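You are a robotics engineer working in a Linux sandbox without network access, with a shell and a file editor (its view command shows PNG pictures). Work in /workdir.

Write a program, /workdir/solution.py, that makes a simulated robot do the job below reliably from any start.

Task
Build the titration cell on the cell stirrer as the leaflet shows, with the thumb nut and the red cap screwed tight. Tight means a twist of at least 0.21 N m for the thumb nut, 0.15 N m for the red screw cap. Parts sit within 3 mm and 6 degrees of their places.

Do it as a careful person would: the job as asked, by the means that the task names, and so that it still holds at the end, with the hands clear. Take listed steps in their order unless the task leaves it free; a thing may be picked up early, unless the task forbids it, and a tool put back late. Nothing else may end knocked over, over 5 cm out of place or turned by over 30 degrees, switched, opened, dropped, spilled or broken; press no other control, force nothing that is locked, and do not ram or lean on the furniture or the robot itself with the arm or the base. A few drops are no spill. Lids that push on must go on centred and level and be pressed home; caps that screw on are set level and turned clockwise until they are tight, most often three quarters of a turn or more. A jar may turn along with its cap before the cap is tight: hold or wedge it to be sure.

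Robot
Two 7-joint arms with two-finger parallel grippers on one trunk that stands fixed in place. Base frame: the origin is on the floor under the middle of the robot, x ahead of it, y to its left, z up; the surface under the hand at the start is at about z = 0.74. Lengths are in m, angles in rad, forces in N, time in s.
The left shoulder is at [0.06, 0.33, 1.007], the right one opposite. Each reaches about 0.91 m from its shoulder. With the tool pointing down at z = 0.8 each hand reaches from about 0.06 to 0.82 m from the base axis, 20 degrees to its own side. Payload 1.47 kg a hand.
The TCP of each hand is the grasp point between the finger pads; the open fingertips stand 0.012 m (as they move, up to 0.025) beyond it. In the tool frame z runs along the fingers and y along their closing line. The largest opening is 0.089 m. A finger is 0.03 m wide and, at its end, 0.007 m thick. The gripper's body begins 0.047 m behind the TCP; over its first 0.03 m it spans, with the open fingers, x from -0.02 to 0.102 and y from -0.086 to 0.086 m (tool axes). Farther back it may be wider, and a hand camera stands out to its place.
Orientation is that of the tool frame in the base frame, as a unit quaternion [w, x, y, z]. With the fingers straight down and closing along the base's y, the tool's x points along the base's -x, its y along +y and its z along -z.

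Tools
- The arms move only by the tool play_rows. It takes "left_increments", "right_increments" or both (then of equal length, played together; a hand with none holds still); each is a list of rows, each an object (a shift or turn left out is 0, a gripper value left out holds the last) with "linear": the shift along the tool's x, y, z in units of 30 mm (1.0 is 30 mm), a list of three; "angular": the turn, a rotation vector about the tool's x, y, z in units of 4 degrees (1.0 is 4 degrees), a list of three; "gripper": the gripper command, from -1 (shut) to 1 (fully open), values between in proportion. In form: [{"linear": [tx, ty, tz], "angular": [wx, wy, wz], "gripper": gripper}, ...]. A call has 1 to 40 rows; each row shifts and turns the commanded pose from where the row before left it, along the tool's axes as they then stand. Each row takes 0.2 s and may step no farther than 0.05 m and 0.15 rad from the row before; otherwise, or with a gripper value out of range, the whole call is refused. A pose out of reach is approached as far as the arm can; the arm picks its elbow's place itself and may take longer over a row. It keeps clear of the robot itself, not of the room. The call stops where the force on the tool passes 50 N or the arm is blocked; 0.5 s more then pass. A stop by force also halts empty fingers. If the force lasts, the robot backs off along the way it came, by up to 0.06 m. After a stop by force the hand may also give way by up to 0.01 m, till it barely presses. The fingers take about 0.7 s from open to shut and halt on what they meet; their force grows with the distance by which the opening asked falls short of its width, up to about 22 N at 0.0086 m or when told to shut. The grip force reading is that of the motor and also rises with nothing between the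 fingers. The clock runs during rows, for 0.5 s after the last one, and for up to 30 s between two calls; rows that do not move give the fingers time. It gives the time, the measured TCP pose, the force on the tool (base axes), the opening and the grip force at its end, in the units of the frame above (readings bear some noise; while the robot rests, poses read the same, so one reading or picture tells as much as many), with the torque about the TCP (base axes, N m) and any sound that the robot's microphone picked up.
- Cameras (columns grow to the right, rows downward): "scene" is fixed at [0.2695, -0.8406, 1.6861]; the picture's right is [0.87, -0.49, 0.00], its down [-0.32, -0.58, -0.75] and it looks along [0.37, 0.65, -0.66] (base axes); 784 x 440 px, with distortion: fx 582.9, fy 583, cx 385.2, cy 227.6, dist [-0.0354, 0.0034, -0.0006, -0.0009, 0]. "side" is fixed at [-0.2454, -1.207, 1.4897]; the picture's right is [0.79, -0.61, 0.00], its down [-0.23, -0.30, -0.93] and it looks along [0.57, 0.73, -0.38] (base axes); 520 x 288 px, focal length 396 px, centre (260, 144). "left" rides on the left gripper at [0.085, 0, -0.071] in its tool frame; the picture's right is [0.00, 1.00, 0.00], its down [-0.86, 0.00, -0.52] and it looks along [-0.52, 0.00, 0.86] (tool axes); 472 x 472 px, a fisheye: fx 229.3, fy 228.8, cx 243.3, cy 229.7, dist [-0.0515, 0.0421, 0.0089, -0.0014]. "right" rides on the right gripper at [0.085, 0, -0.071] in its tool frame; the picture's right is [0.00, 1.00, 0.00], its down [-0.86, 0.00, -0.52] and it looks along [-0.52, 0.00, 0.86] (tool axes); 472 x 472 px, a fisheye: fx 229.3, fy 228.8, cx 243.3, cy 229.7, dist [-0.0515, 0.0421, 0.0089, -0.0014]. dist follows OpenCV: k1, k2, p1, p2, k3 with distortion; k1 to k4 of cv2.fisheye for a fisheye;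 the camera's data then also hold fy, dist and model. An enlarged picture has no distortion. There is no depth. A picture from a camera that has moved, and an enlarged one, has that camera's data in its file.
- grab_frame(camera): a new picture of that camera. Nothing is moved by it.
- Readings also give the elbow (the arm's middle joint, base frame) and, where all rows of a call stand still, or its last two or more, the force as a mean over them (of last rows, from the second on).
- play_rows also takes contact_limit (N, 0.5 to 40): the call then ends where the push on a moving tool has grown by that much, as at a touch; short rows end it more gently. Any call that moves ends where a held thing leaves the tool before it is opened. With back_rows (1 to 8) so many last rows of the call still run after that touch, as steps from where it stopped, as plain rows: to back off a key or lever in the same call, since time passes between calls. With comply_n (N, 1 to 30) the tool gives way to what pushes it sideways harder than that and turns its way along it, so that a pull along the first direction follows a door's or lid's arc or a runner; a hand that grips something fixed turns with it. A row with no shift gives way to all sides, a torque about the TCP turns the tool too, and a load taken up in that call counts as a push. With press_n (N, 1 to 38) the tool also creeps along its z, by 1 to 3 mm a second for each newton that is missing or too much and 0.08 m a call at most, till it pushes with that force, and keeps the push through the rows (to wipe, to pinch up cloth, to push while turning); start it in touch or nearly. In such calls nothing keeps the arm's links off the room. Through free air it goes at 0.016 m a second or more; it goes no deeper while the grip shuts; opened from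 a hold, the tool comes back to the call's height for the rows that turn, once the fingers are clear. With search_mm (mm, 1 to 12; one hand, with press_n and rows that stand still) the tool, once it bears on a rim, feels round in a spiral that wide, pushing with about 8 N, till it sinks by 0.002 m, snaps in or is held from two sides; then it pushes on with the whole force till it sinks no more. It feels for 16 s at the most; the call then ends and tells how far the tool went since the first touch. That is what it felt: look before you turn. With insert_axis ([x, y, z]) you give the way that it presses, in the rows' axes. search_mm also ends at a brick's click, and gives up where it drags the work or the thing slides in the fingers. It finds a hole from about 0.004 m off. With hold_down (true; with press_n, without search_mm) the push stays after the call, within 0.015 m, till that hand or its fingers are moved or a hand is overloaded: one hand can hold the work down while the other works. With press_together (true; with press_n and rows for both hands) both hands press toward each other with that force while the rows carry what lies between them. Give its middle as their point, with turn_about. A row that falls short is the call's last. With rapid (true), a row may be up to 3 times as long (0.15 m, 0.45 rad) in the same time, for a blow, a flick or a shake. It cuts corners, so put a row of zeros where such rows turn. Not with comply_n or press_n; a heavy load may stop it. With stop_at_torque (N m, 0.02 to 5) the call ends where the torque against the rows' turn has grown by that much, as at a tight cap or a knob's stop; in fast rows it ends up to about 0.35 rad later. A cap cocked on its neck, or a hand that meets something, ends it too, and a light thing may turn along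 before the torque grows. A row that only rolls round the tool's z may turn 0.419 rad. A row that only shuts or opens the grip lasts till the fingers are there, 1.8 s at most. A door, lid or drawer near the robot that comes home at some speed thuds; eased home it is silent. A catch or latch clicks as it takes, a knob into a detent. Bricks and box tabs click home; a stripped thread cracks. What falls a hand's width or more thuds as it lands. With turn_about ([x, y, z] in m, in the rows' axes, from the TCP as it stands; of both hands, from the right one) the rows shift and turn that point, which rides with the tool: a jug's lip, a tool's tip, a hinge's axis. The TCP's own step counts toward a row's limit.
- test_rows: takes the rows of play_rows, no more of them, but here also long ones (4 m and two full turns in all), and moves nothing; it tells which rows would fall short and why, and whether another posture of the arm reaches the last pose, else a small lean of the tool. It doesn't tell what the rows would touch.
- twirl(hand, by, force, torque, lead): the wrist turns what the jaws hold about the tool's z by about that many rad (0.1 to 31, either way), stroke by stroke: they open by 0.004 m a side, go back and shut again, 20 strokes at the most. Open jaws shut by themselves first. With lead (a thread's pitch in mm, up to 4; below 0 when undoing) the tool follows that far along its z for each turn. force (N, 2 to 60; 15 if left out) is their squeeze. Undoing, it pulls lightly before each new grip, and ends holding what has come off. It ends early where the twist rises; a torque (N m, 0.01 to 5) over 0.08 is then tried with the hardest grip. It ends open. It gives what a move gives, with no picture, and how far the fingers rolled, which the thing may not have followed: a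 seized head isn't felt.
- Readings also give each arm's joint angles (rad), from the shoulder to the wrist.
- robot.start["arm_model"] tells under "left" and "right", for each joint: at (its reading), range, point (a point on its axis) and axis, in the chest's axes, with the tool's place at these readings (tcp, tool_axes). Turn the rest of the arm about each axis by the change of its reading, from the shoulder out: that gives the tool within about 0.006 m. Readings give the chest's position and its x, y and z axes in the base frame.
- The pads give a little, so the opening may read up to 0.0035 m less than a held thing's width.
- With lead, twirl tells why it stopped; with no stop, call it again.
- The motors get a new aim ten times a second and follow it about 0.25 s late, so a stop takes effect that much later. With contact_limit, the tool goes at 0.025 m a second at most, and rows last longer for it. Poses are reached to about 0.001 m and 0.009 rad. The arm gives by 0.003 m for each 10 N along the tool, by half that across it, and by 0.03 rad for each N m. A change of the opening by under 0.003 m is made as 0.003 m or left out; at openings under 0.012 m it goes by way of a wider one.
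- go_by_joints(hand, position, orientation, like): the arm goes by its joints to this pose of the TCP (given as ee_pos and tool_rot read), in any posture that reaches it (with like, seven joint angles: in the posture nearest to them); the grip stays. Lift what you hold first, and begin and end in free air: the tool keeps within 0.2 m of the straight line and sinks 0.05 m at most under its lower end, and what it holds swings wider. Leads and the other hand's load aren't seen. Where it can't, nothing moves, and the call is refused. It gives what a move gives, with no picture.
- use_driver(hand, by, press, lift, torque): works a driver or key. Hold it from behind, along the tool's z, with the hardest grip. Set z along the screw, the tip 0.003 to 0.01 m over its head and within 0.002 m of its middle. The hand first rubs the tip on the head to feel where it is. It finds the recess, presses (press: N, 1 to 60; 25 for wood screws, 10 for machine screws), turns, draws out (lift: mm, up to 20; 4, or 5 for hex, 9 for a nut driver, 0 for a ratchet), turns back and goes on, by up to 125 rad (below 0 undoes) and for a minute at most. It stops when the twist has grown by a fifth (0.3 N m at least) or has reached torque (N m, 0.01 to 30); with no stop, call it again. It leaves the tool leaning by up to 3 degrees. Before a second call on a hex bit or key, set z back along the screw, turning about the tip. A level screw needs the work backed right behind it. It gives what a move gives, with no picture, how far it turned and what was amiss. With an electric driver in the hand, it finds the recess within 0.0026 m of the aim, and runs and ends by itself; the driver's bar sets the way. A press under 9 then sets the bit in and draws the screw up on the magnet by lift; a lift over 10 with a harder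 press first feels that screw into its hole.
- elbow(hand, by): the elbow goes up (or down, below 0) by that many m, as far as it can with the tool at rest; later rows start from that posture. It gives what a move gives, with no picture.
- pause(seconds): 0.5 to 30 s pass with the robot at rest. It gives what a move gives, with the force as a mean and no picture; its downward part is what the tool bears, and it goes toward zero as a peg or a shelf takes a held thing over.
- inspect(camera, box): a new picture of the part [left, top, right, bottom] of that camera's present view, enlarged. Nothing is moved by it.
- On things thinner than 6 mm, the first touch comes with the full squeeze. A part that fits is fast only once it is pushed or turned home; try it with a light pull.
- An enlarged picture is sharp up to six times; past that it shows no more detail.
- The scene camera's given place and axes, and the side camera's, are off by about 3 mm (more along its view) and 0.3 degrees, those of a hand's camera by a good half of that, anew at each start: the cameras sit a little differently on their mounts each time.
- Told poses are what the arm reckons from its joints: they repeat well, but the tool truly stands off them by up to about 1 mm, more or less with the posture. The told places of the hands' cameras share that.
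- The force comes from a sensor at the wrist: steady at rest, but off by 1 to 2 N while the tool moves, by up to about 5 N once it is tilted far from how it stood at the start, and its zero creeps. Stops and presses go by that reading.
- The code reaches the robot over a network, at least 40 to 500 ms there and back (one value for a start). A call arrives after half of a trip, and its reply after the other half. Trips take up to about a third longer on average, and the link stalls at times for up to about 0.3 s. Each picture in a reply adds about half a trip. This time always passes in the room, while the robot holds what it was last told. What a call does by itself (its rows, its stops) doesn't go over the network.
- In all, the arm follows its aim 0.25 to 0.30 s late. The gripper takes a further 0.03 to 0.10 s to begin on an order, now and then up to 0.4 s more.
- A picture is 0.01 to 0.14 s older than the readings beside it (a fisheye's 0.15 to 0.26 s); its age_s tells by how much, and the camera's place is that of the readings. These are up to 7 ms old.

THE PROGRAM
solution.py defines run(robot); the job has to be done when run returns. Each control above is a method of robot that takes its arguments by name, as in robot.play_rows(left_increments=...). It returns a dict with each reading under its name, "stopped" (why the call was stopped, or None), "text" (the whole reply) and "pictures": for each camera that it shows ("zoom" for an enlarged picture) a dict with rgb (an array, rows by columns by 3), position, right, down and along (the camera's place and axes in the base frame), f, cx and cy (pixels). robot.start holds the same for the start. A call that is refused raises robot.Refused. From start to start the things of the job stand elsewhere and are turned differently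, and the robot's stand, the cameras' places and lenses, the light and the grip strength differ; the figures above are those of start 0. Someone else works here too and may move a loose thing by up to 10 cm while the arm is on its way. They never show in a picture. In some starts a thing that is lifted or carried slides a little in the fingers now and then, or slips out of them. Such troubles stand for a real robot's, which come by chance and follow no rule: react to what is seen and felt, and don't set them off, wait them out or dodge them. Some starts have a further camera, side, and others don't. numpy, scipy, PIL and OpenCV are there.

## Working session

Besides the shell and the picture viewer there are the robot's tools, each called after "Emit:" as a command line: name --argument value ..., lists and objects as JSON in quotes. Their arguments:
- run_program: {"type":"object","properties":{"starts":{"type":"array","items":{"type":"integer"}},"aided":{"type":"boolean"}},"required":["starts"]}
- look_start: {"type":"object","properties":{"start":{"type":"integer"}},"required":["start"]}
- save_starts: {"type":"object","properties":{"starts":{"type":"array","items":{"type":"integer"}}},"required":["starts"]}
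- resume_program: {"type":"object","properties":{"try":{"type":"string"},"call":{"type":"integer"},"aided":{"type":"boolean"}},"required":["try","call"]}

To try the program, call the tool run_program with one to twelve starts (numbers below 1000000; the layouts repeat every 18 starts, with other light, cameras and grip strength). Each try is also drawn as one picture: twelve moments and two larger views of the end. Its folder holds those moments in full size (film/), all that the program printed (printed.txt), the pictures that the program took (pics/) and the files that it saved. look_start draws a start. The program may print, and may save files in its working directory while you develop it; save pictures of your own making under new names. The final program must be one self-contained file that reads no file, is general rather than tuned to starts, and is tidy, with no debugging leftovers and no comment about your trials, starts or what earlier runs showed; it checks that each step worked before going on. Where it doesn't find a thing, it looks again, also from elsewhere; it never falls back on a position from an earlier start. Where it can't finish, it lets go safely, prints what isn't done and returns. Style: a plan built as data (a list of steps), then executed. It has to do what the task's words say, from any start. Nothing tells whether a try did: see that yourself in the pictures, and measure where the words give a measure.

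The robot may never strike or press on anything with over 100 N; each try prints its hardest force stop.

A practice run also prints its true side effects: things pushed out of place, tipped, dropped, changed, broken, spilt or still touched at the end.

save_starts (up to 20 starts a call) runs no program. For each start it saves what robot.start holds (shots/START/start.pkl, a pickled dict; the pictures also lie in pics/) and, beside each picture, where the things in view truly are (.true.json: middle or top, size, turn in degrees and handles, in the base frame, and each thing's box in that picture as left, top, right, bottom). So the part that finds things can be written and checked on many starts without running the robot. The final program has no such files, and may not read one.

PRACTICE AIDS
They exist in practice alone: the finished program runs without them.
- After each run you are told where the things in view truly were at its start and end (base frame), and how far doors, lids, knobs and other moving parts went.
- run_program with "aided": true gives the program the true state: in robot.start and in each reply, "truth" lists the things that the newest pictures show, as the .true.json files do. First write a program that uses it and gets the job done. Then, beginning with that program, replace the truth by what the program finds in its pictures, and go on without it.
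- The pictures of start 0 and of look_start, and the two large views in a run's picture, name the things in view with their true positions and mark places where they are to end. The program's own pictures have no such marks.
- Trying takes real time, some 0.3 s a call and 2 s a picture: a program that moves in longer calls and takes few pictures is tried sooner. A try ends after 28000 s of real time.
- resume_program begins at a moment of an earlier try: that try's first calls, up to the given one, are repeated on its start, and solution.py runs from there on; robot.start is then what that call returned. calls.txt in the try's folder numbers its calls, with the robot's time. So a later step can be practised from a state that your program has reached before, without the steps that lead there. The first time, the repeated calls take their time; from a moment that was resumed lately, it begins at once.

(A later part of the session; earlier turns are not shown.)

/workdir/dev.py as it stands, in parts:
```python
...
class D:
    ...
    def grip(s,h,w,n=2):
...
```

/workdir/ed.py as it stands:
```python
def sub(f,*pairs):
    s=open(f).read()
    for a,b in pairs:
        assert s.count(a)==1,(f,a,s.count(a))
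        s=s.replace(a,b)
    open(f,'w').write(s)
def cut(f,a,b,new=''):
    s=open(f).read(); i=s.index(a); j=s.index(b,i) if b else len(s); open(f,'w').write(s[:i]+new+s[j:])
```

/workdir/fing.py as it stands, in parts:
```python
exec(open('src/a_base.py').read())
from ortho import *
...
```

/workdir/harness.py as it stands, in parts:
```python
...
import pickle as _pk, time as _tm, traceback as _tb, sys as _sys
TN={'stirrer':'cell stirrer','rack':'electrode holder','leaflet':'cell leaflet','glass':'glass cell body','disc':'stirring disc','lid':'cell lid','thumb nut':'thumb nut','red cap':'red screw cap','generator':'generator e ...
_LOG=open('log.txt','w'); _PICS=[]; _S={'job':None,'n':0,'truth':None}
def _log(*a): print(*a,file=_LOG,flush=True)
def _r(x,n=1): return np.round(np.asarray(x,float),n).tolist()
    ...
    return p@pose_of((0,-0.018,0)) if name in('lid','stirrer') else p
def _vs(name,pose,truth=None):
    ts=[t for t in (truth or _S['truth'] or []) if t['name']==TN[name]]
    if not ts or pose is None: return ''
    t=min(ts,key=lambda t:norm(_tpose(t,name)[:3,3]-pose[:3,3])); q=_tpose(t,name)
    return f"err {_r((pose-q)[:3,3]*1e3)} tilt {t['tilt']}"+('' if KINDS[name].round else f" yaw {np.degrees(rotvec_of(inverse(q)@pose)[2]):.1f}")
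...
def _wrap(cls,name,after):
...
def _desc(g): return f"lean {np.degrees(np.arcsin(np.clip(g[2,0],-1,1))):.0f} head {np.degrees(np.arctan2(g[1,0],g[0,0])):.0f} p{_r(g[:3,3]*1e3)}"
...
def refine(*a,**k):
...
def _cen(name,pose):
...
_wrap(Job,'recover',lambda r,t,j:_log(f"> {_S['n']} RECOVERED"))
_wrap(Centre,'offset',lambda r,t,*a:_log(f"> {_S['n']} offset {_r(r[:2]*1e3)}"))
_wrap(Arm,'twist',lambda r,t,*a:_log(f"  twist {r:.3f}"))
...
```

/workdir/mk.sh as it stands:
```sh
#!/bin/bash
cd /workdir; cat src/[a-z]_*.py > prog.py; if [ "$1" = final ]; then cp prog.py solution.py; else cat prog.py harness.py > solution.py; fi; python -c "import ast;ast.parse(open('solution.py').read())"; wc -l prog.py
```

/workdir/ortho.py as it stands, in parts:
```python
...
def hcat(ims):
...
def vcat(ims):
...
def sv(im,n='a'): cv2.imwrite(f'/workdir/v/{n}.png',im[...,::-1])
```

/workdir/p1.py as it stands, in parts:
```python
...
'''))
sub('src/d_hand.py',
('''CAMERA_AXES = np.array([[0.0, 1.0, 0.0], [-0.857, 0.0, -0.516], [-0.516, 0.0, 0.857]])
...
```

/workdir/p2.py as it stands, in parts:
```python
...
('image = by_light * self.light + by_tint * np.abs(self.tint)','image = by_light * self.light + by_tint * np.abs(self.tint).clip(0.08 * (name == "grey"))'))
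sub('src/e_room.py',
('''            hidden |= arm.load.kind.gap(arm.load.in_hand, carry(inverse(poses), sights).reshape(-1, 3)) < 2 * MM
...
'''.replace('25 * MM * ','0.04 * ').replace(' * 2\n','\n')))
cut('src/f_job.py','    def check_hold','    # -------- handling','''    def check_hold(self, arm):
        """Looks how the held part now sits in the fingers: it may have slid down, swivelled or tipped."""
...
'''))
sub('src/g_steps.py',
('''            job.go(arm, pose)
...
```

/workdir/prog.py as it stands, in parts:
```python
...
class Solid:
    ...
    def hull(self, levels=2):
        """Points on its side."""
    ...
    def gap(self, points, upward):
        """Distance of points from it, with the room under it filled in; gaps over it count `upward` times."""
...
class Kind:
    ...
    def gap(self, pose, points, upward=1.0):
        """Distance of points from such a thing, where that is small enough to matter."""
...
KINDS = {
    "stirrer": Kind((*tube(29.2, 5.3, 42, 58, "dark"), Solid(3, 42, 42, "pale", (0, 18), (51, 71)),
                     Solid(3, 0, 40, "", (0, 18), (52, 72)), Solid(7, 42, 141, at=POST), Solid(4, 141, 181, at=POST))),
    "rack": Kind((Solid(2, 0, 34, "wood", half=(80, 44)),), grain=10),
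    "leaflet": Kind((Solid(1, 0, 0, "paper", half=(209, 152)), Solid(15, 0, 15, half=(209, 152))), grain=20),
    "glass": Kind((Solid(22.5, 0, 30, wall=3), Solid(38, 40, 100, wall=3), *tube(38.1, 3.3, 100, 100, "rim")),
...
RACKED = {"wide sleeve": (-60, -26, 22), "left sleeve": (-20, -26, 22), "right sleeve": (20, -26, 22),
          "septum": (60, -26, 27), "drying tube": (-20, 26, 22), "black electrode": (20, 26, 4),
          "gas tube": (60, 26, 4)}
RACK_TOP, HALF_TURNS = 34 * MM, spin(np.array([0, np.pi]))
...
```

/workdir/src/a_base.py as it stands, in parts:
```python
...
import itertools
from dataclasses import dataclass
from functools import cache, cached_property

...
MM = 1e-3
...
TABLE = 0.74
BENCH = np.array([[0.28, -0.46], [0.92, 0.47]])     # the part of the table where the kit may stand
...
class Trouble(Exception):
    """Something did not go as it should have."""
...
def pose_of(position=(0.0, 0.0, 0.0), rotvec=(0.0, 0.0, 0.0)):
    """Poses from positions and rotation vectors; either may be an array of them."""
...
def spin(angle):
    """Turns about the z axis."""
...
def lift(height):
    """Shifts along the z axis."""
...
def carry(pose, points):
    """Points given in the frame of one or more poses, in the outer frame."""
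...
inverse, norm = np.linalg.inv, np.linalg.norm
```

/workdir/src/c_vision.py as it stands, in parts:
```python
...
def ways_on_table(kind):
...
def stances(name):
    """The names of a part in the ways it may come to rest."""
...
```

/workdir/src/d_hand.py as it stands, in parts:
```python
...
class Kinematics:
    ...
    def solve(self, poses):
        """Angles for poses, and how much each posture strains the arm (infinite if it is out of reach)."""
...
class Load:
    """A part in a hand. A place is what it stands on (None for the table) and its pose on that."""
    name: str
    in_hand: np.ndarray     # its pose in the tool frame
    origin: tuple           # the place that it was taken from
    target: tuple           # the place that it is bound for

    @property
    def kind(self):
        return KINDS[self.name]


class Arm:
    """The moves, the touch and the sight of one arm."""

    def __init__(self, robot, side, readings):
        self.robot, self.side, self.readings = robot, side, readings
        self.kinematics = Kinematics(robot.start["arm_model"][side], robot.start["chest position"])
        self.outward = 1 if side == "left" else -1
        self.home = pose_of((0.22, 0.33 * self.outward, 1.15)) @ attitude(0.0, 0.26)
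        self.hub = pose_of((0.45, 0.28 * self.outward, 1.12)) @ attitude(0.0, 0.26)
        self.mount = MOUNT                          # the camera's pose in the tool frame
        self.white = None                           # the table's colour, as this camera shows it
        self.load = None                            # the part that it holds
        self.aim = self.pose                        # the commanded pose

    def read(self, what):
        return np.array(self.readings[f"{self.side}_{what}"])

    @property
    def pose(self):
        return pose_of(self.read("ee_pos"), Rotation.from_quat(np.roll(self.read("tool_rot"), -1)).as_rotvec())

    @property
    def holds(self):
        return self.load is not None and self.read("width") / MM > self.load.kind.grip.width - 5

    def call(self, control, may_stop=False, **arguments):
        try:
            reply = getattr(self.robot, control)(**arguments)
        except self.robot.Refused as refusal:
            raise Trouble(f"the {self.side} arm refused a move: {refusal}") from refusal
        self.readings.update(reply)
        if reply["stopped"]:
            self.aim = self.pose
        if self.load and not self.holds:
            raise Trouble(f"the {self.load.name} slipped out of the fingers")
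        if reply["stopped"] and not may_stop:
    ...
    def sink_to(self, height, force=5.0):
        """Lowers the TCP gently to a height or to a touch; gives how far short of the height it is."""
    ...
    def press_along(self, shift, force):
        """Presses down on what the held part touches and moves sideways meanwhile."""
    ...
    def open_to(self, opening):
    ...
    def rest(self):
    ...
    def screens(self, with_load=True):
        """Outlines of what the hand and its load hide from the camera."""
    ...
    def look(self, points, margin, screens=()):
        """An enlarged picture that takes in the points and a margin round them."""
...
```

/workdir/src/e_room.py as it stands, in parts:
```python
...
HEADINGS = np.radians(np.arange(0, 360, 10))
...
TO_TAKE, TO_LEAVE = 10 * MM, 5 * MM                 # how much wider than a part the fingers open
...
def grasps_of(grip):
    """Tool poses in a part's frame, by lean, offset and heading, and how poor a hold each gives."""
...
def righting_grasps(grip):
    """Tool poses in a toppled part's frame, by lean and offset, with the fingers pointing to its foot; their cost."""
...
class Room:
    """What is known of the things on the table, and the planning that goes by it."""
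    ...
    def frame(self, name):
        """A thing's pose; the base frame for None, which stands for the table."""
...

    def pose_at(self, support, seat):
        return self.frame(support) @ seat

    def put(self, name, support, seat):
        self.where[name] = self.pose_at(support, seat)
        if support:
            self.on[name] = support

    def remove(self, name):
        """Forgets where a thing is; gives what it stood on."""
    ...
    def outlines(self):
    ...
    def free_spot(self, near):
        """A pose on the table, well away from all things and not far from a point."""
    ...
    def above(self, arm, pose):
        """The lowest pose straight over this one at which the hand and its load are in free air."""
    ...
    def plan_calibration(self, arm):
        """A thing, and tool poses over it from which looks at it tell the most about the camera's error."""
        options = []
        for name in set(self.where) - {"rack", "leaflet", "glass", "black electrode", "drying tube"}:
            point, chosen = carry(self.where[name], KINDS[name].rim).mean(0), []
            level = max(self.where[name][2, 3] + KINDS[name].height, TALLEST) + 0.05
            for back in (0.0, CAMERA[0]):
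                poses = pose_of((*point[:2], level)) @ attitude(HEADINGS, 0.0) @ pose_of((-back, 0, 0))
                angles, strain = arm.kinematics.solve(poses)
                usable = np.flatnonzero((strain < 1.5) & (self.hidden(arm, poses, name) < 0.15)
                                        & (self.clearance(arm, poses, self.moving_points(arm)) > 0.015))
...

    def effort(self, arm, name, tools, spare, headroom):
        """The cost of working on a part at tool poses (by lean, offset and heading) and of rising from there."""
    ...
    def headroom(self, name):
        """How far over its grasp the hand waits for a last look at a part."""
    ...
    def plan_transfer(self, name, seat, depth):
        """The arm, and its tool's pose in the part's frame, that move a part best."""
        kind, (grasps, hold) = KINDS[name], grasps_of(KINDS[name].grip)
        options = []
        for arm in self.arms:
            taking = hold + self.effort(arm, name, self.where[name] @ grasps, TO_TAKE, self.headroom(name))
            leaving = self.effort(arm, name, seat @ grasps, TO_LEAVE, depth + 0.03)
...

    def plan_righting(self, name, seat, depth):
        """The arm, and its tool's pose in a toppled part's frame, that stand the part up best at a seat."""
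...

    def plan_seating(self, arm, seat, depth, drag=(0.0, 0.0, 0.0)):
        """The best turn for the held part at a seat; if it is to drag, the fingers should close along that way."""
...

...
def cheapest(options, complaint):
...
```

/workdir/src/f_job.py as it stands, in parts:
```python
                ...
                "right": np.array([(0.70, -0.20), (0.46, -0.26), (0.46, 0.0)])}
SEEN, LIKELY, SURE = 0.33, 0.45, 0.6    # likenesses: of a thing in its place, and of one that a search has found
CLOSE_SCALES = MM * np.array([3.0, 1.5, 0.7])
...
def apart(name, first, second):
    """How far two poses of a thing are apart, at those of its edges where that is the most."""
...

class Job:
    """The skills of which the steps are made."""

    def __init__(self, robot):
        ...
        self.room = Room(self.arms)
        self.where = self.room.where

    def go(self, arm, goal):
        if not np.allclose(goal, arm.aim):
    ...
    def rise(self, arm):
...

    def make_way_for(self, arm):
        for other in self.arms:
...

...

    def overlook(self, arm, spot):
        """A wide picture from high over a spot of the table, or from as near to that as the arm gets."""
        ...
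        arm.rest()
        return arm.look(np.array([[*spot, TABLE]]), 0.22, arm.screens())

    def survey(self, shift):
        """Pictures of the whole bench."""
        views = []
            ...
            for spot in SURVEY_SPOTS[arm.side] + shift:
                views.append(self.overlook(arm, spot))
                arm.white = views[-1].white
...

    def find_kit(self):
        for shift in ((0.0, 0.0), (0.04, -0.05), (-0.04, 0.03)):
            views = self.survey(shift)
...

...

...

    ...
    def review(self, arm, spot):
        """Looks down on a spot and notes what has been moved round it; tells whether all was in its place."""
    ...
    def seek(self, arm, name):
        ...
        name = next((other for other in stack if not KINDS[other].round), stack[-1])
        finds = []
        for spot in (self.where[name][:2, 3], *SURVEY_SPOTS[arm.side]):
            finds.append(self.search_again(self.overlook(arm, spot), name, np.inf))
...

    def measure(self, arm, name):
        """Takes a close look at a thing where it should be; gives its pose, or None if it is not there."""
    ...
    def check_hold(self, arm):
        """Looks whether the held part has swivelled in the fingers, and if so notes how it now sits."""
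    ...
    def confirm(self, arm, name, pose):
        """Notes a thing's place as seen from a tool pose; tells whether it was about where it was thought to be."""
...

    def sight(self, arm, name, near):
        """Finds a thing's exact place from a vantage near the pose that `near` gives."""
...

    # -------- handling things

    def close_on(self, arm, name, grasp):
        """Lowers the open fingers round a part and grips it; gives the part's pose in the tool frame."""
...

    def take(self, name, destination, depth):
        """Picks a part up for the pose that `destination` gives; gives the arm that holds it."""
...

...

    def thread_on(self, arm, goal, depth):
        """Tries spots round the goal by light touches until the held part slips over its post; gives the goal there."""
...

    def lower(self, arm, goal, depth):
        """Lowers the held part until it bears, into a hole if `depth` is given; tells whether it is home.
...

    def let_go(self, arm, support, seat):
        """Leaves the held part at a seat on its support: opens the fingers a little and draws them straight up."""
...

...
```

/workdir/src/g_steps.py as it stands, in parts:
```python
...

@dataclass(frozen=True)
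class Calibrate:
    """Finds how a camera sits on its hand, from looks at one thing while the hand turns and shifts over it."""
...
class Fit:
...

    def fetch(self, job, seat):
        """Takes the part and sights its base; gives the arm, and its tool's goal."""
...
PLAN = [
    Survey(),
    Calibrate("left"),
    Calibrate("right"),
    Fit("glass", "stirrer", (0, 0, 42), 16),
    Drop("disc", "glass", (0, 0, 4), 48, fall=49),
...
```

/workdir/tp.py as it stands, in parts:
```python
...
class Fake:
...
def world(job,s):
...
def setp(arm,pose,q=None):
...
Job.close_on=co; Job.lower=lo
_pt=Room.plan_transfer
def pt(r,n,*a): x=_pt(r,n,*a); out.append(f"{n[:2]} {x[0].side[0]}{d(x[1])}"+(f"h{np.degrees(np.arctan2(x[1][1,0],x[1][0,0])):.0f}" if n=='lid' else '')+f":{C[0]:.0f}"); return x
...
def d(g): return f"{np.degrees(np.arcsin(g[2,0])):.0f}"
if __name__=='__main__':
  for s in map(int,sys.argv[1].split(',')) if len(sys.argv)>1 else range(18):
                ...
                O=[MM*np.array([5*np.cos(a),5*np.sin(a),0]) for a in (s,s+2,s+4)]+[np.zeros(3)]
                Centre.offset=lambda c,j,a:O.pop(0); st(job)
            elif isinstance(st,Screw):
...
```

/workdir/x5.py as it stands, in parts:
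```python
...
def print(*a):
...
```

```bash
cd /workdir && python - <<'E'
from ed import *
sub('src/a_base.py',('from dataclasses import dataclass\n','from dataclasses import dataclass, replace\n'))
sub('src/d_hand.py',
('''    origin: tuple           # the place that it was taken from
    target: tuple           # the place that it is bound for
''','''    origin: tuple           # the place that it was taken from
    target: tuple = None    # the place that it is bound for
'''))
sub('src/e_room.py',
('''    def pose_at(self, support, seat):
        return self.frame(support) @ seat

    def put(self, name, support, seat):
        self.where[name] = self.pose_at(support, seat)
        if support:
            self.on[name] = support
''','''    def pose_at(self, place):
        support, seat = place
        return self.frame(support) @ seat

    def put(self, name, place):
        self.where[name] = self.pose_at(place)
        if place[0]:
            self.on[name] = place[0]
'''))
f='src/f_job.py'
sub(f,
('''SEEN, LIKELY''','''SURVEY_SHIFTS = ((0.0, 0.0), (0.04, -0.05), (-0.04, 0.03))
SEEN, LIKELY'''),
('''class Job:
''','''def depth_in(place):
    """How deep a part stands in the place where it is kept."""
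    support, seat = place
    return RACK_TOP - seat[2, 3] if support == "rack" else 0.0


class Job:
'''),
('''        self.where = self.room.where
''','''        self.where = self.room.where
        self.lost = {}      # the loads that have slipped out of the fingers and are not yet found, by name
'''),
('def overlook(self, arm, spot):','def overlook(self, arm, spot, screens=()):'),
('0.22, arm.screens())','0.22, [*arm.screens(), *screens])'),
('''    def survey(self, shift):
        """Pictures of the whole bench."""''','''    def survey(self, shift, screens=()):
        """Pictures of the whole bench."""'''),
('views.append(self.overlook(arm, spot))','views.append(self.overlook(arm, spot, screens))'),
('for shift in ((0.0, 0.0), (0.04, -0.05), (-0.04, 0.03)):','for shift in SURVEY_SHIFTS:'),
('''    # -------- handling things
''','''    def is_seated(self, arm, name, tolerance):
        """Looks, if need be from several heights, whether a part is where it was left."""
        for height in (0.0, 0.05, 0.05):
            self.go(arm, self.room.vantage(arm, lift(height) @ arm.aim, name))
            pose = self.measure(arm, name)
            if pose is not None and apart(name, pose, self.where[name]) < tolerance:
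                return True
        return False

    def look_into(self, arm, name):
        """Looks from above at a part that lies in a vessel; notes its pose and gives its stance."""
        def vantage():
            return self.room.vantage(arm, pose_of((self.where[vessel] - arm.aim)[:3, 3] * (1, 1, 0)) @ arm.aim, name)

        vessel = self.room.on[name]
        self.make_way_for(arm)
        self.sight(arm, vessel, vantage)
        self.go(arm, self.room.vantage(arm, arm.aim, name))
        arm.rest()
        view = arm.look(carry(self.where[name], KINDS[name].rim), 0.02, arm.screens() + self.room.screens(name))
        area = self.where[vessel][:2, 3] + [[-0.012], [0.012]]
        score, stance, pose = search_fallen([view], name, self.where[name][2, 3], area)
        if score < LIKELY:
            raise Trouble(f"the {name} is not seen in the {vessel}")
        self.where[name] = refine([view], KINDS[stance].edges, pose, ways_on_table(KINDS[stance]), CLOSE_SCALES)[0]
        return stance

    # -------- handling things
'''))
cut(f,'    def take(self','    def thread_on','''    def grip(self, name, plan, target, depth):
        """Closes a hand on a part, with the grasp that `plan` gives for taking it to a place; gives that arm."""
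        reviewed = False
        for _ in range(5):
            arm, grasp = plan(name, self.room.pose_at(target), depth)
            self.make_way_for(arm)
            if not reviewed:
                reviewed = True
                if not self.review(arm, self.where[name][:2, 3]):
                    continue
            arm.open_to(KINDS[name].grip.width * MM + TO_TAKE)
            hover = self.room.above(arm, lift(self.room.headroom(name)) @ self.where[name] @ grasp)
            if self.confirm(arm, name, hover):
                self.go(arm, hover)
                in_hand = self.close_on(arm, name, grasp)
                support = self.room.remove(name)
                arm.load = Load(name, in_hand, (support, inverse(self.room.frame(support)) @ arm.pose @ in_hand))
                return arm
        raise Trouble(f"the {name} does not stay where it is seen")

    def take(self, name, target, depth):
        """Picks a part up for a place; gives the arm that holds it."""
        if name in self.lost:
            self.retrieve(name)
        arm = self.grip(name, self.room.plan_transfer, target, depth)
        self.rise(arm)
        return arm

    def aim_at(self, arm, place, depth, drag=(0.0, 0.0, 0.0)):
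        """Sights a place and the held part; gives the tool's pose that brings the part there."""
        def goal():
            return self.room.pose_at(place) @ turn @ inverse(arm.load.in_hand)

        turn = self.room.plan_seating(arm, self.room.pose_at(place), depth, drag)
        if place[0]:
            self.sight(arm, place[0], lambda: self.room.above(arm, lift(depth) @ goal()))
        if not arm.load.kind.round:
            self.check_hold(arm)
        return goal()

''')
cut(f,'    def let_go(self',None,'''    def let_go(self, arm, place):
        """Leaves the held part at a place: opens the fingers a little and draws them straight up."""
        load, arm.load = arm.load, None
        self.room.put(load.name, place)
        arm.open_to(load.kind.grip.width * MM + TO_LEAVE)
        self.rise(arm)

    def put_down(self, arm, place):
        """Leaves the held part on the table or in the rack."""
        for _ in range(3):
            self.rise(arm)
            if self.lower(arm, self.aim_at(arm, place, depth_in(place)), depth_in(place)):
                break
        self.let_go(arm, place)

    # -------- getting over troubles

    def give_up_for_lost(self, load):
        self.room.remove(load.name)
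        self.lost[load.name] = load

    def put_back(self, arm):
        """Leaves the held part where it was taken from or, failing that, on a free spot of the table."""
        load = arm.load
        try:
            self.put_down(arm, load.origin)
        except Trouble:
            if not arm.holds:
                raise
            self.put_down(arm, (None, self.room.free_spot(arm.pose[:3, 3])))
            self.give_up_for_lost(load)

    def trace(self, arm):
        """Looks whether a part that has slipped out of the fingers has fallen straight to its origin or its target."""
        load, last = arm.load, arm.pose @ arm.load.in_hand
        distance, place = min(((norm((self.room.pose_at(place) - last)[:2, 3]), place)
                               for place in (load.origin, load.target) if place), key=lambda pair: pair[0])
        self.let_go(arm, place)
        if distance > 0.03 or not self.is_seated(arm, load.name, np.inf):
            self.give_up_for_lost(load)

    def retrieve(self, name):
        """Searches the bench for a lost part. If it has toppled, stands it up where it was taken from."""
        load, finds = self.lost[name], []
        for stance in stances(name):
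            self.room.remove(stance)
        self.make_way_for(self.arms[0])
        for shift in SURVEY_SHIFTS:
            finds.append(search_fallen(self.survey(shift, self.room.outlines()), name, TABLE, BENCH))
            if finds[-1][0] > SURE:
                break
        score, stance, pose = max(finds, key=lambda find: find[0])
        if score < LIKELY:
            raise Trouble(f"the {name} is not to be found")
        self.where[stance] = pose
        if stance == name:
            del self.lost[name]
        else:
            arm = self.grip(stance, self.room.plan_righting, load.origin, depth_in(load.origin))
            arm.load = replace(self.lost.pop(name), in_hand=arm.load.in_hand @ pose_of(*KINDS[stance].upright))
            self.put_back(arm)

    def recover(self):
        """Leaves both hands empty and in free air."""
        for arm in self.arms:
            arm.aim = arm.pose
            if arm.holds:
                self.put_back(arm)
            elif arm.load:
                self.trace(arm)
            elif arm.pose[2, 3] < 1.05:
                arm.open_to(arm.read("width") + TO_LEAVE * (arm.read("finger_force") > 3))
                self.rise(arm)
''')
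g='src/g_steps.py'
cut(g,'    def fetch(self','@dataclass(frozen=True)\nclass Screw','''    @property
    def place(self):
        return self.base, pose_of(MM * np.array(self.seat))

    def fetch(self, job, fall=0.0):
        """Takes the part and sights its base; gives the arm, and its tool's goal."""
        release = self.base, lift(fall) @ self.place[1]
        arm = job.take(self.part, release, self.depth * MM)
        arm.load.target = self.place
        return arm, job.aim_at(arm, release, self.depth * MM)

    def __call__(self, job):
        arm, goal = self.fetch(job)
        if not job.lower(arm, goal, self.depth * MM):
            raise Trouble(f"the {self.part} does not go in")
        job.let_go(arm, self.place)
        if not job.is_seated(arm, self.part, 4 * MM):
            raise Trouble(f"the {self.part} is not seen in its place")


@dataclass(frozen=True)
class Drop(Fit):
    """Takes a part as deep into its base as the fingers go, and lets go of it there."""
    fall: float

    def __call__(self, job):
        if job.room.on.get(self.part) != self.base:
            arm, goal = self.fetch(job, self.fall * MM)
            job.go(arm, job.room.above(arm, lift(self.depth * MM) @ goal))
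            arm.sink_to(goal[2, 3], 4.0)
            job.let_go(arm, self.place)
        job.look_into(job.arm_near(self.base), self.part)


@dataclass(frozen=True)
class Centre:
    """Brings a part to lie flat in the middle of its vessel, with the tip of a rod pressed on it."""
    part: str
    rod: str
    tolerance: float

    def __str__(self):
        return f"centre the {self.part}"

    def __call__(self, job):
        vessel, arm = job.room.on[self.part], job.arm_near(self.part)
        slack, way = 2.5 * MM, np.zeros(3)      # how far the rod goes before the part follows, and its last way
        for tolerance in MM * np.linspace(self.tolerance, 1.7 * self.tolerance, 9):
            stance = job.look_into(arm, self.part)
            top = job.where[self.part] @ lift(KINDS[stance].height)
            offset, axis = (top - job.where[vessel])[:3, 3] * (1, 1, 0), top[:3, 0]
            if stance != self.part:             # on its edge: tip it over, toward the middle
                shift, way = axis * (offset @ axis - np.copysign(12 * MM, offset @ axis)) - offset, np.zeros(3)
            elif norm(offset) > tolerance:
                slack, way = np.clip(slack - 0.7 * offset @ way, MM, 6 * MM), -offset / norm(offset)
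                top, shift = pose_of(-0.4 * offset) @ top, way * (norm(offset) + slack)
            else:
                return job.recover()
            spot = inverse(job.where[vessel]) @ top
            depth = KINDS[vessel].height - spot[2, 3]
            if not arm.load:
                arm = job.take(self.rod, (vessel, spot), depth)
            job.lower(arm, job.aim_at(arm, (vessel, spot), depth, shift / norm(shift)), 0.0)
            arm.press_along(shift, 5.0)
            job.rise(arm)
        raise Trouble(f"the {self.part} does not come to lie in the middle")


''')
sub(f,('''    def make_way_for(self''','''    def arm_near(self, name):
        return min(self.arms, key=lambda arm: norm((arm.pose - self.where[name])[:3, 3]))

    def make_way_for(self'''))
sub('harness.py',
('''_wrap(Centre,'offset',lambda r,t,*a:_log(f"> {_S['n']} offset {_r(r[:2]*1e3)}"))''',
'''_wrap(Job,'look_into',lambda r,t,j,arm,n:_log(f"> {_S['n']} offset {r} {_r((j.where[n]-j.where['glass'])[:2,3]*1e3)} fit {_S['fit'][1]:.2f}",_vs(n,j.where[n])))
_wrap(Job,'retrieve',lambda r,t,j,n:_log(f"> {_S['n']} RETRIEVED {n} cpu {t:.1f}"))
_wrap(Job,'trace',lambda r,t,j,arm:_log(f"> {_S['n']} TRACED lost {list(j.lost)}"))
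_wrap(Room,'plan_righting',lambda r,t,ro,name,*a:_log(f"> plan {name} {r[0].side} cost {_S['cost']:.1f} {_desc(r[1])} cpu {t:.1f}"))
_sf=search_fallen
def search_fallen(v,name,floor,area):
    r=_sf(v,name,floor,area)
    if floor==TABLE: _log(f"> {_S['n']} FALLEN {r[0]:.2f} {r[1]} {_r(r[2][:3,3]*1e3)}")
    return r
TN.update({'toppled '+k:v for k,v in list(TN.items())})'''),
('''def _vs(name,pose,truth=None):
''','''def _vs(name,pose,truth=None):
    if name.startswith('toppled') and pose is not None: return 'cen '+_cen(name[8:],pose@pose_of(*KINDS[name].upright))
'''))
sub('tp.py',('''                Centre.offset=lambda c,j,a:O.pop(0); st(job)''','''                LI[:]=O; st(job)'''),
('''_pt=Room.plan_transfer''','''LI=[]
def li(j,a,n):
    j.go(a,j.room.vantage(a,pose_of((j.where['glass']-a.aim)[:3,3]*(1,1,0))@a.aim,n)); j.where[n]=pose_of(LI.pop(0) if LI else (0,0,0))@j.where['glass']@lift(0.004); return n
Job.look_into=li
_pt=Room.plan_transfer'''))
E
./mk.sh; cat > tq.py <<'E'
"offline: can toppled parts be stood up?"
src=open('tp.py').read().split("if __name__")[0]; exec(src)
_pr=Room.plan_righting
rng=np.random.default_rng(int(sys.argv[2]) if len(sys.argv)>2 else 0)
for s in map(int,sys.argv[1].split(',')):
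    job=Job(Fake(s)); room=job.room; out=[]
    for arm in job.arms: setp(arm,arm.home); arm.aim=arm.home
    world(job,s); room.on.update(dict.fromkeys(RACKED,'rack')); W0=dict(job.where); O0=dict(room.on)
    for name in ['gas tube','black electrode','generator','thumb nut']*2:
        job.where.clear(); job.where.update(W0); room.on.clear(); room.on.update(O0)
        for st in PLAN:
            if isinstance(st,Fit):
                if st.part==name: break
                room.put(st.part,st.place)
        a=job.where[name]; sup=room.remove(name); origin=(sup,inverse(room.frame(sup))@a); T='toppled '+name
        for _ in range(200):
            p=a[:2,3]+rng.random()*(job.where['stirrer']-a)[:2,3]+rng.normal(0,0.04,2)
            pose=pose_of((*p,TABLE))@spin(rng.uniform(0,6.3)); pts=carry(pose,KINDS[T].points)
            if min(KINDS[n].gap(w,pts).min() for n,w in job.where.items())>0.003: break
        job.where[T]=pose; r=[]
        for place in [origin]+([] if sup else [(None,room.free_spot(pose[:3,3]))]):
            try: arm,g=room.plan_righting(T,room.pose_at(place),depth_in(place)); r.append(f"{arm.side[0]}{np.degrees(np.arcsin(g[2,0])):.0f}:{C[0]:.0f}")
            except Trouble:
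                G=righting_grasps(KINDS[T].grip)[0]
                tk=min(room.effort(arm,T,pose@G,TO_TAKE,room.headroom(T)).min() for arm in job.arms)
                r.append('XX-take' if np.isinf(tk) else 'XX-leave')
        out.append(name[:3]+' '+','.join(r))
    print(s,' | '.join(out),flush=True)
E
(time python tq.py 0,1,2,3,4,5,6,7,8) > /tmp/q1 2>&1 & python tq.py 9,10,11,12,13,14,15,16,17 1 > /tmp/q2 2>&1; wait; cat /tmp/q1 /tmp/q2
```

```text
1465 prog.py
0 gas r-15:4 | bla r-5:7 | gen XX-take,XX-take | thu XX-take,XX-take | gas r-25:2 | bla XX-take | gen XX-take,XX-take | thu r65:9,r65:9
1 gas XX-take | bla XX-take | gen r-25:6,r-25:7 | thu l55:9,l55:9 | gas XX-take | bla XX-take | gen r-35:4,r-35:4 | thu XX-leave,XX-leave
2 gas XX-take | bla l-5:6 | gen XX-take,XX-take | thu XX-take,XX-take | gas XX-take | bla r-25:5 | gen XX-take,XX-take | thu r-25:12,r-25:14
3 gas XX-take | bla XX-take | gen l-35:1,r-25:1 | thu XX-take,XX-take | gas XX-take | bla XX-take | gen XX-take,XX-take | thu l-25:7,l55:10
4 gas r-5:5 | bla l-35:4 | gen r-35:1,r-35:1 | thu XX-take,XX-take | gas r-35:2 | bla r-25:4 | gen r-25:1,r-25:2 | thu XX-take,XX-take
5 gas r-25:2 | bla XX-take | gen l-5:6,l-5:7 | thu r55:5,r-25:4 | gas r-25:2 | bla XX-take | gen l-15:2,l-15:2 | thu l55:7,l55:7
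6 gas XX-take | bla XX-take | gen l-5:3,l-5:5 | thu l55:6,l55:6 | gas r-5:4 | bla l-35:2 | gen XX-take,XX-take | thu r55:5,r-35:5
7 gas XX-take | bla XX-take | gen l-35:1,l-35:1 | thu l-25:4,l60:4 | gas XX-take | bla XX-take | gen XX-take,XX-take | thu l-25:4,l55:5
8 gas r-35:1 | bla XX-take | gen r-35:4,r-35:5 | thu l55:9,l55:9 | gas r-25:2 | bla r-5:4 | gen XX-take,XX-take | thu r60:4,r60:4

real	0m26.866s
user	0m25.555s
sys	0m0.296s
9 gas r-25:5 | bla l-35:2 | gen l-25:2,l-35:4 | thu XX-take,XX-take | gas r-25:7 | bla r55:4 | gen l-15:3,r-15:7 | thu XX-take,XX-take
10 gas r-5:5 | bla XX-take | gen l-35:2,l-35:1 | thu r-25:5,r-25:11 | gas r-35:1 | bla r-15:4 | gen r-35:1,r-15:2 | thu XX-take,XX-take
11 gas XX-take | bla XX-take | gen r-25:3,r-25:9 | thu l-25:5,l-25:8 | gas l-15:2 | bla r-25:9 | gen r-5:5,r-5:7 | thu XX-take,XX-take
12 gas XX-take | bla XX-take | gen r-15:4,r55:4 | thu XX-take,XX-take | gas XX-take | bla r-35:4 | gen l-35:1,l55:1 | thu XX-leave,XX-leave
13 gas XX-take | bla r-35:3 | gen l-15:5,l-15:5 | thu XX-take,XX-take | gas r-35:2 | bla XX-take | gen XX-take,XX-take | thu r-25:5,r-25:6
14 gas r-25:3 | bla XX-take | gen r-35:4,r-35:3 | thu r-35:8,r60:7 | gas r-5:6 | bla r-15:8 | gen l-25:1,l-25:2 | thu r55:5,r65:4
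15 gas XX-take | bla r-35:2 | gen XX-take,XX-take | thu XX-leave,r-25:6 | gas XX-take | bla XX-take | gen l-5:3,l-5:6 | thu XX-leave,XX-leave
16 gas r-35:1 | bla XX-take | gen l-5:4,l-5:3 | thu r-35:5,r-25:5 | gas r-35:1 | bla r-35:4 | gen XX-take,XX-take | thu r-35:5,r-25:5
17 gas XX-take | bla XX-take | gen XX-take,XX-take | thu r-25:7,r-25:6 | gas XX-take | bla XX-take | gen XX-take,XX-take | thu r-25:7,r-35:5
```

```bash
cd /workdir && cat > tq2.py <<'E'
src=open('tp.py').read().split("if __name__")[0]; exec(src)
job=Job(Fake(0)); T='toppled gas tube'; G=righting_grasps(KINDS[T].grip)[0][:,2,0]
np.set_printoptions(linewidth=200,suppress=True)
for arm,p in ((job.arms[1],(0.55,-0.1)),(job.arms[1],(0.65,0.0)),(job.arms[1],(0.45,-0.2)),(job.arms[0],(0.6,0.15))):
    print(arm.side,p)
    yaws=np.radians(np.arange(0,360,20))
    tools=(pose_of((*p,TABLE))@spin(yaws))[None]@G[:,None]
    a,s=arm.kinematics.solve(np.array([tools,lift(0.11)@tools]))
    for i,l in enumerate([-35,-25,-15,-5,55,60,65]): print(f"{l:4d}",' '.join('  . ' if np.isinf(x) else f"{x:4.1f}" for x in s.max(0)[i]))
E
python tq2.py
```

```text
right (0.55, -0.1)
 -35  0.8  6.1  2.3  0.4  0.1  0.1  0.1  0.1  0.1  3.3   .    .   0.4  0.1  0.1  0.1  0.1  0.1
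 -25  0.0  0.0  0.0  0.0  0.1  0.1  0.1  0.1  0.2  5.9   .    .   1.7  0.2  0.1  0.1  0.1  0.1
 -15  0.0  0.0  0.0  0.0  0.1  0.1  0.1  0.2  0.2  3.0   .    .   0.4  0.2  0.2  0.1  0.1  0.1
  -5  0.0  0.0  0.0  0.1  0.1  0.1  0.2  0.2  0.4  6.6   .    .   2.4  0.2  0.2  0.1  0.1  0.1
  55   .    .    .    .   4.4  2.8  2.6  3.3  5.6   .    .    .   7.8  4.2  2.8  2.6  3.1   . 
  60   .    .    .    .    .   2.9  3.2  4.6  7.8   .    .    .    .   6.0  3.8  3.0  3.2   . 
  65   .    .    .    .    .   2.9  3.8  5.9   .    .    .    .    .   7.7  4.7  3.3  3.1   . 
right (0.65, 0.0)
 -35   .    .    .    .    .    .   0.6  0.1  0.2  1.0   .    .   0.6  0.2  0.1  0.7   .    . 
 -25   .    .    .    .    .    .   0.4  0.2  0.2  0.3   .    .   0.2  0.2  0.2  0.5   .    . 
 -15   .    .    .    .    .   1.9  0.3  0.2  0.2  2.5   .    .   2.0  0.2  0.2  0.3  2.9   . 
  -5  1.6  3.5  3.4  1.5  0.8  0.5  0.2  0.2  0.2  5.1   .    .   4.4  0.2  0.2  0.2  0.5  0.8
  55   .    .    .    .    .    .   2.9  0.2  0.5  2.2   .    .   2.0  0.4  0.2  9.8   .    . 
  60   .    .    .    .    .    .    .   0.3  1.3  4.6   .    .   4.2  1.2  0.3   .    .    . 
  65   .    .    .    .    .    .    .   0.6  2.4  7.1   .    .   6.6  2.2  0.5   .    .    . 
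right (0.45, -0.2)
 -35  0.0  0.0  0.0  0.0  0.1  0.1  0.1  0.1  1.3   .    .   5.2  0.9  0.1  0.1  0.1  0.1  0.0
 -25  0.0  0.0  0.0  0.0  0.1  0.1  0.1  0.1  2.2   .    .    .   1.3  0.1  0.1  0.1  0.1  0.0
 -15  0.0  0.0  0.0  0.1  0.1  0.1  0.1  0.2  3.3   .    .    .   2.5  0.2  0.1  0.1  0.1  0.0
  -5  0.0  0.0  0.0  0.1  0.1  0.1  0.2  0.2  1.2   .    .    .   0.6  0.2  0.2  0.1  0.1  0.1
  55   .    .    .    .    .   7.8  8.0   .    .    .    .    .    .    .   7.9  7.9   .    . 
  60   .    .    .    .    .    .    .    .    .    .    .    .    .    .    .    .    .    . 
  65   .    .    .    .    .    .    .    .    .    .    .    .    .    .    .    .    .    . 
left (0.6, 0.15)
 -35   .   2.9  0.1  0.1  0.1  0.1  0.2  5.5   .   7.7  0.2  0.1  0.1  0.1  0.1  1.1   .    . 
 -25  0.5  0.1  0.1  0.1  0.1  0.2  0.2  6.9   .    .   0.5  0.2  0.1  0.1  0.1  0.1  0.4  0.7
 -15  0.0  0.1  0.1  0.1  0.1  0.2  0.2  5.1   .   7.2  0.2  0.2  0.1  0.1  0.1  0.1  0.0  0.0
  -5  0.0  0.1  0.1  0.1  0.2  0.2  0.8   .    .    .   1.5  0.2  0.2  0.1  0.1  0.1  0.0  0.0
  55   .    .    .   1.8  1.8  2.6  4.9   .    .    .   5.5  2.8  1.9  1.7  3.9   .    .    . 
  60   .    .    .   1.8  2.4  3.8  7.2   .    .    .   7.9  4.2  2.5  1.9   .    .    .    . 
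  65   .    .    .   1.9  2.9  5.1   .    .    .    .    .   5.6  3.2  2.0   .    .    .    . 
```

```bash
cd /workdir && python - <<'E'
from ed import *
f='src/e_room.py'
cut(f,'    def plan_righting','    def plan_seating','''    def ways_to_right(self, name, lying, seat, depth):
        """For each arm, the cost of standing a toppled part up at a seat, and the tool's pose in the part's frame."""
        grasps, hold = righting_grasps(KINDS[name].grip)
        standing = seat @ spin(HEADINGS) @ inverse(pose_of(*KINDS[name].upright)) @ grasps
        for arm in self.arms:
            total = hold + self.effort(arm, name, lying @ grasps, TO_TAKE, self.headroom(name))
            total += self.effort(arm, name, standing, TO_LEAVE, depth + 0.03).min(2, keepdims=True)
            yield total.min(), arm, grasps[np.unravel_index(total.argmin(), total.shape)]

    def plan_righting(self, name, seat, depth):
        return cheapest(self.ways_to_right(name, self.where[name], seat, depth), f"no grasp stands the {name} up")

    def plan_layover(self, name, seat, depth):
        """A free pose on the table from which a toppled part is stood up better than from its own, if there is one."""
        spots = self.free_spot((self.where[name] + seat)[:3, 3] / 2) @ spin(HEADINGS[::3])
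        options = [(cost, None) for cost, *_ in self.ways_to_right(name, self.where[name], seat, depth)]
        options += [(cost + 4, spot) for spot in spots for cost, *_ in self.ways_to_right(name, spot, seat, depth)]
        return cheapest(options, f"no grasp stands the {name} up")[0]

''')
sub(f,('''        kind, (grasps, hold) = KINDS[name], grasps_of(KINDS[name].grip)
''','''        kind, (grasps, hold) = KINDS[name], grasps_of(KINDS[name].grip)
        if kind.upright:
            hold[..., np.abs(np.sin(HEADINGS)) > 0.1] = np.inf
'''))
f='src/f_job.py'
sub(f,('''        load, finds = self.lost[name], []
        for stance''','''        finds = []
        for stance'''),
('''        if stance == name:
            del self.lost[name]
        else:
            arm = self.grip(stance, self.room.plan_righting, load.origin, depth_in(load.origin))
            arm.load = replace(self.lost.pop(name), in_hand=arm.load.in_hand @ pose_of(*KINDS[stance].upright))
            self.put_back(arm)
''','''        if stance == name:
            del self.lost[name]
        else:
            self.stand_up(name, stance)

    def stand_up(self, name, stance):
        """Stands a lost part up where it was taken from. If it lies awkwardly, it is first laid on a free spot."""
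        origin = self.lost[name].origin
        layover = self.room.plan_layover(stance, self.room.pose_at(origin), depth_in(origin))
        if layover is not None:
            self.put_down(self.grip(stance, self.room.plan_transfer, (None, layover), 0.0), (None, layover))
        arm = self.grip(stance, self.room.plan_righting, origin, depth_in(origin))
        arm.load = replace(self.lost.pop(name), in_hand=arm.load.in_hand @ pose_of(*KINDS[stance].upright))
        self.put_back(arm)
'''),
('''"""Searches the bench for a lost part. If it has toppled, stands it up where it was taken from."""''','''"""Searches the bench for a lost part, and sees to it that it stands."""'''))
cut('tq.py','        for place in [origin]','        out.append(name[:3]','''        try:
            lay=room.plan_layover(T,room.pose_at(origin),depth_in(origin))
            if lay is not None:
                arm,g=_pt(room,T,lay,0.0); r.append(f"L{arm.side[0]}{d(g)}:{C[0]:.0f}"); job.where[T]=lay
            arm,g=room.plan_righting(T,room.pose_at(origin),depth_in(origin)); r.append(f"{arm.side[0]}{d(g)}:{C[0]:.0f}")
        except Trouble as e: r.append('XX '+str(e)[9:14])
''')
E
./mk.sh; (time python tq.py 0,1,2,3,4,5,6,7,8) > /tmp/q1 2>&1 & python tq.py 9,10,11,12,13,14,15,16,17 1 > /tmp/q2 2>&1; wait; cat /tmp/q1 /tmp/q2
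```

```text
1483 prog.py
0 gas r-15:4 | bla Lr0:2,r-35:2 | gen XX takes | thu XX takes | gas r-25:2 | bla Lr0:3,r-35:2 | gen XX takes | thu XX takes
1 gas XX takes | bla XX takes | gen Lr0:2,l-35:1 | thu Ll10:2,l-35:5 | gas XX takes | bla XX takes | gen r-35:4 | thu Ll0:2,l-35:5
2 gas Ll0:3,r-35:1 | bla Lr5:3,l-15:2 | gen XX takes | thu Ll0:2,l-35:5 | gas Lr5:12,r-35:1 | bla r-25:5 | gen XX takes | thu Ll0:2,l-35:5
3 gas XX takes | bla XX takes | gen l-35:1 | thu XX takes | gas XX takes | bla XX takes | gen XX takes | thu l-25:7
4 gas r-5:5 | bla l-35:4 | gen r-35:1 | thu XX takes | gas r-35:2 | bla r-25:4 | gen r-25:1 | thu Lr0:2,r55:6
5 gas r-25:2 | bla XX takes | gen Ll0:2,r-35:1 | thu r55:5 | gas r-25:2 | bla XX takes | gen l-15:2 | thu l55:7
6 gas XX takes | bla XX takes | gen l-5:3 | thu l55:6 | gas r-5:4 | bla l-35:2 | gen XX takes | thu r55:5
7 gas XX takes | bla XX takes | gen l-35:1 | thu l-25:4 | gas XX takes | bla XX takes | gen Lr10:4,l-35:1 | thu l-25:4
8 gas r-35:1 | bla XX takes | gen r-35:4 | thu Ll0:2,r-35:5 | gas r-25:2 | bla r-5:4 | gen XX takes | thu r60:4

real	4m56.412s
user	4m41.332s
sys	0m2.690s
9 gas Lr0:2,l-35:1 | bla l-35:2 | gen l-25:2 | thu Ll0:3,r55:4 | gas Ll0:4,l-35:1 | bla r55:4 | gen l-15:3 | thu XX takes
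10 gas Lr0:2,r-35:1 | bla Ll0:2,r-35:2 | gen l-35:2 | thu r-25:5 | gas r-35:1 | bla r-15:4 | gen r-35:1 | thu XX takes
11 gas XX takes | bla XX takes | gen r-25:3 | thu l-25:5 | gas l-15:2 | bla Lr0:6,l-35:2 | gen r-5:5 | thu Ll0:3,l-25:4
12 gas XX takes | bla Lr10:6,l-15:3 | gen r-15:4 | thu Ll5:2,l-25:6 | gas XX takes | bla r-35:4 | gen l-35:1 | thu Ll15:7,l-25:6
13 gas XX takes | bla r-35:3 | gen l-15:5 | thu Ll0:2,r-35:5 | gas r-35:2 | bla Ll5:4,l-35:2 | gen XX takes | thu r-25:5
14 gas r-25:3 | bla Lr0:2,l-25:2 | gen r-35:4 | thu r-35:8 | gas Lr0:2,l-35:1 | bla Ll0:2,l-25:2 | gen l-25:1 | thu r55:5
15 gas XX takes | bla r-35:2 | gen Ll0:2,r-25:1 | thu Ll15:3,r-35:5 | gas XX takes | bla Lr5:3,r-35:2 | gen l-5:3 | thu XX takes
16 gas r-35:1 | bla Lr5:16,l-35:2 | gen l-5:4 | thu r-35:5 | gas r-35:1 | bla r-35:4 | gen Lr10:4,l-35:1 | thu r-35:5
17 gas XX takes | bla Lr0:6,l-35:2 | gen Ll15:3,l-35:1 | thu r-25:7 | gas XX takes | bla Lr5:5,l-35:2 | gen Ll5:2,l-35:1 | thu r-25:7
```

```bash
cd /workdir && cat > tq3.py <<'E'
src=open('tp.py').read().split("if __name__")[0]; exec(src)
rng=np.random.default_rng(0); ims=[]
for s in [0,1,2,3,4,5,6,7]:
    job=Job(Fake(s)); room=job.room
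    for arm in job.arms: setp(arm,arm.home); arm.aim=arm.home
    world(job,s); room.on.update(dict.fromkeys(RACKED,'rack')); W0=dict(job.where); O0=dict(room.on)
    im=np.full((500,400,3),255,np.uint8); P=lambda p:(int((p[0]-0.25)*550),int((0.48-p[1])*550))
    for name in ['gas tube','black electrode','generator','thumb nut']*2:
        job.where.clear(); job.where.update(W0); room.on.clear(); room.on.update(O0)
        for st in PLAN:
            if isinstance(st,Fit):
                if st.part==name: break
                room.put(st.part,st.place)
        a=job.where[name]; sup=room.remove(name); T='toppled '+name
        for _ in range(200):
            p=a[:2,3]+rng.random()*(job.where['stirrer']-a)[:2,3]+rng.normal(0,0.04,2)
            pose=pose_of((*p,TABLE))@spin(rng.uniform(0,6.3)); pts=carry(pose,KINDS[T].points)
            if min(KINDS[n].gap(w,pts).min() for n,w in job.where.items())>0.003: break
        G,h=grasps_of(KINDS[T].grip); h[...,np.abs(np.sin(HEADINGS))>0.1]=np.inf
        ok=min((h+room.effort(arm,T,pose@G,TO_TAKE,0.11))[:,:,[0,18]].min() for arm in job.arms)
        reach=min(arm.kinematics.solve(np.array([pose@G[:,2,[0,18]],lift(.11)@pose@G[:,2,[0,18]]]))[1].max(0).min() for arm in job.arms)
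        col=(0,160,0) if ok<np.inf else (255,0,0) if reach<np.inf else (0,0,255)
        if name=='gas tube':
            for n,w in job.where.items():
                for so in KINDS[n].body: cv2.polylines(im,[cv2.convexHull(np.array([P(q) for q in carry(w,so.hull())]))],True,(0,0,0))
        for so in KINDS[T].body: cv2.polylines(im,[cv2.convexHull(np.array([P(q) for q in carry(pose,so.hull())]))],True,col)
    ims.append(im)
from ortho import hcat,vcat,sv
sv(vcat([hcat(ims[:4]),hcat(ims[4:])]))
E
python tq3.py
```

```text
(no output)
```

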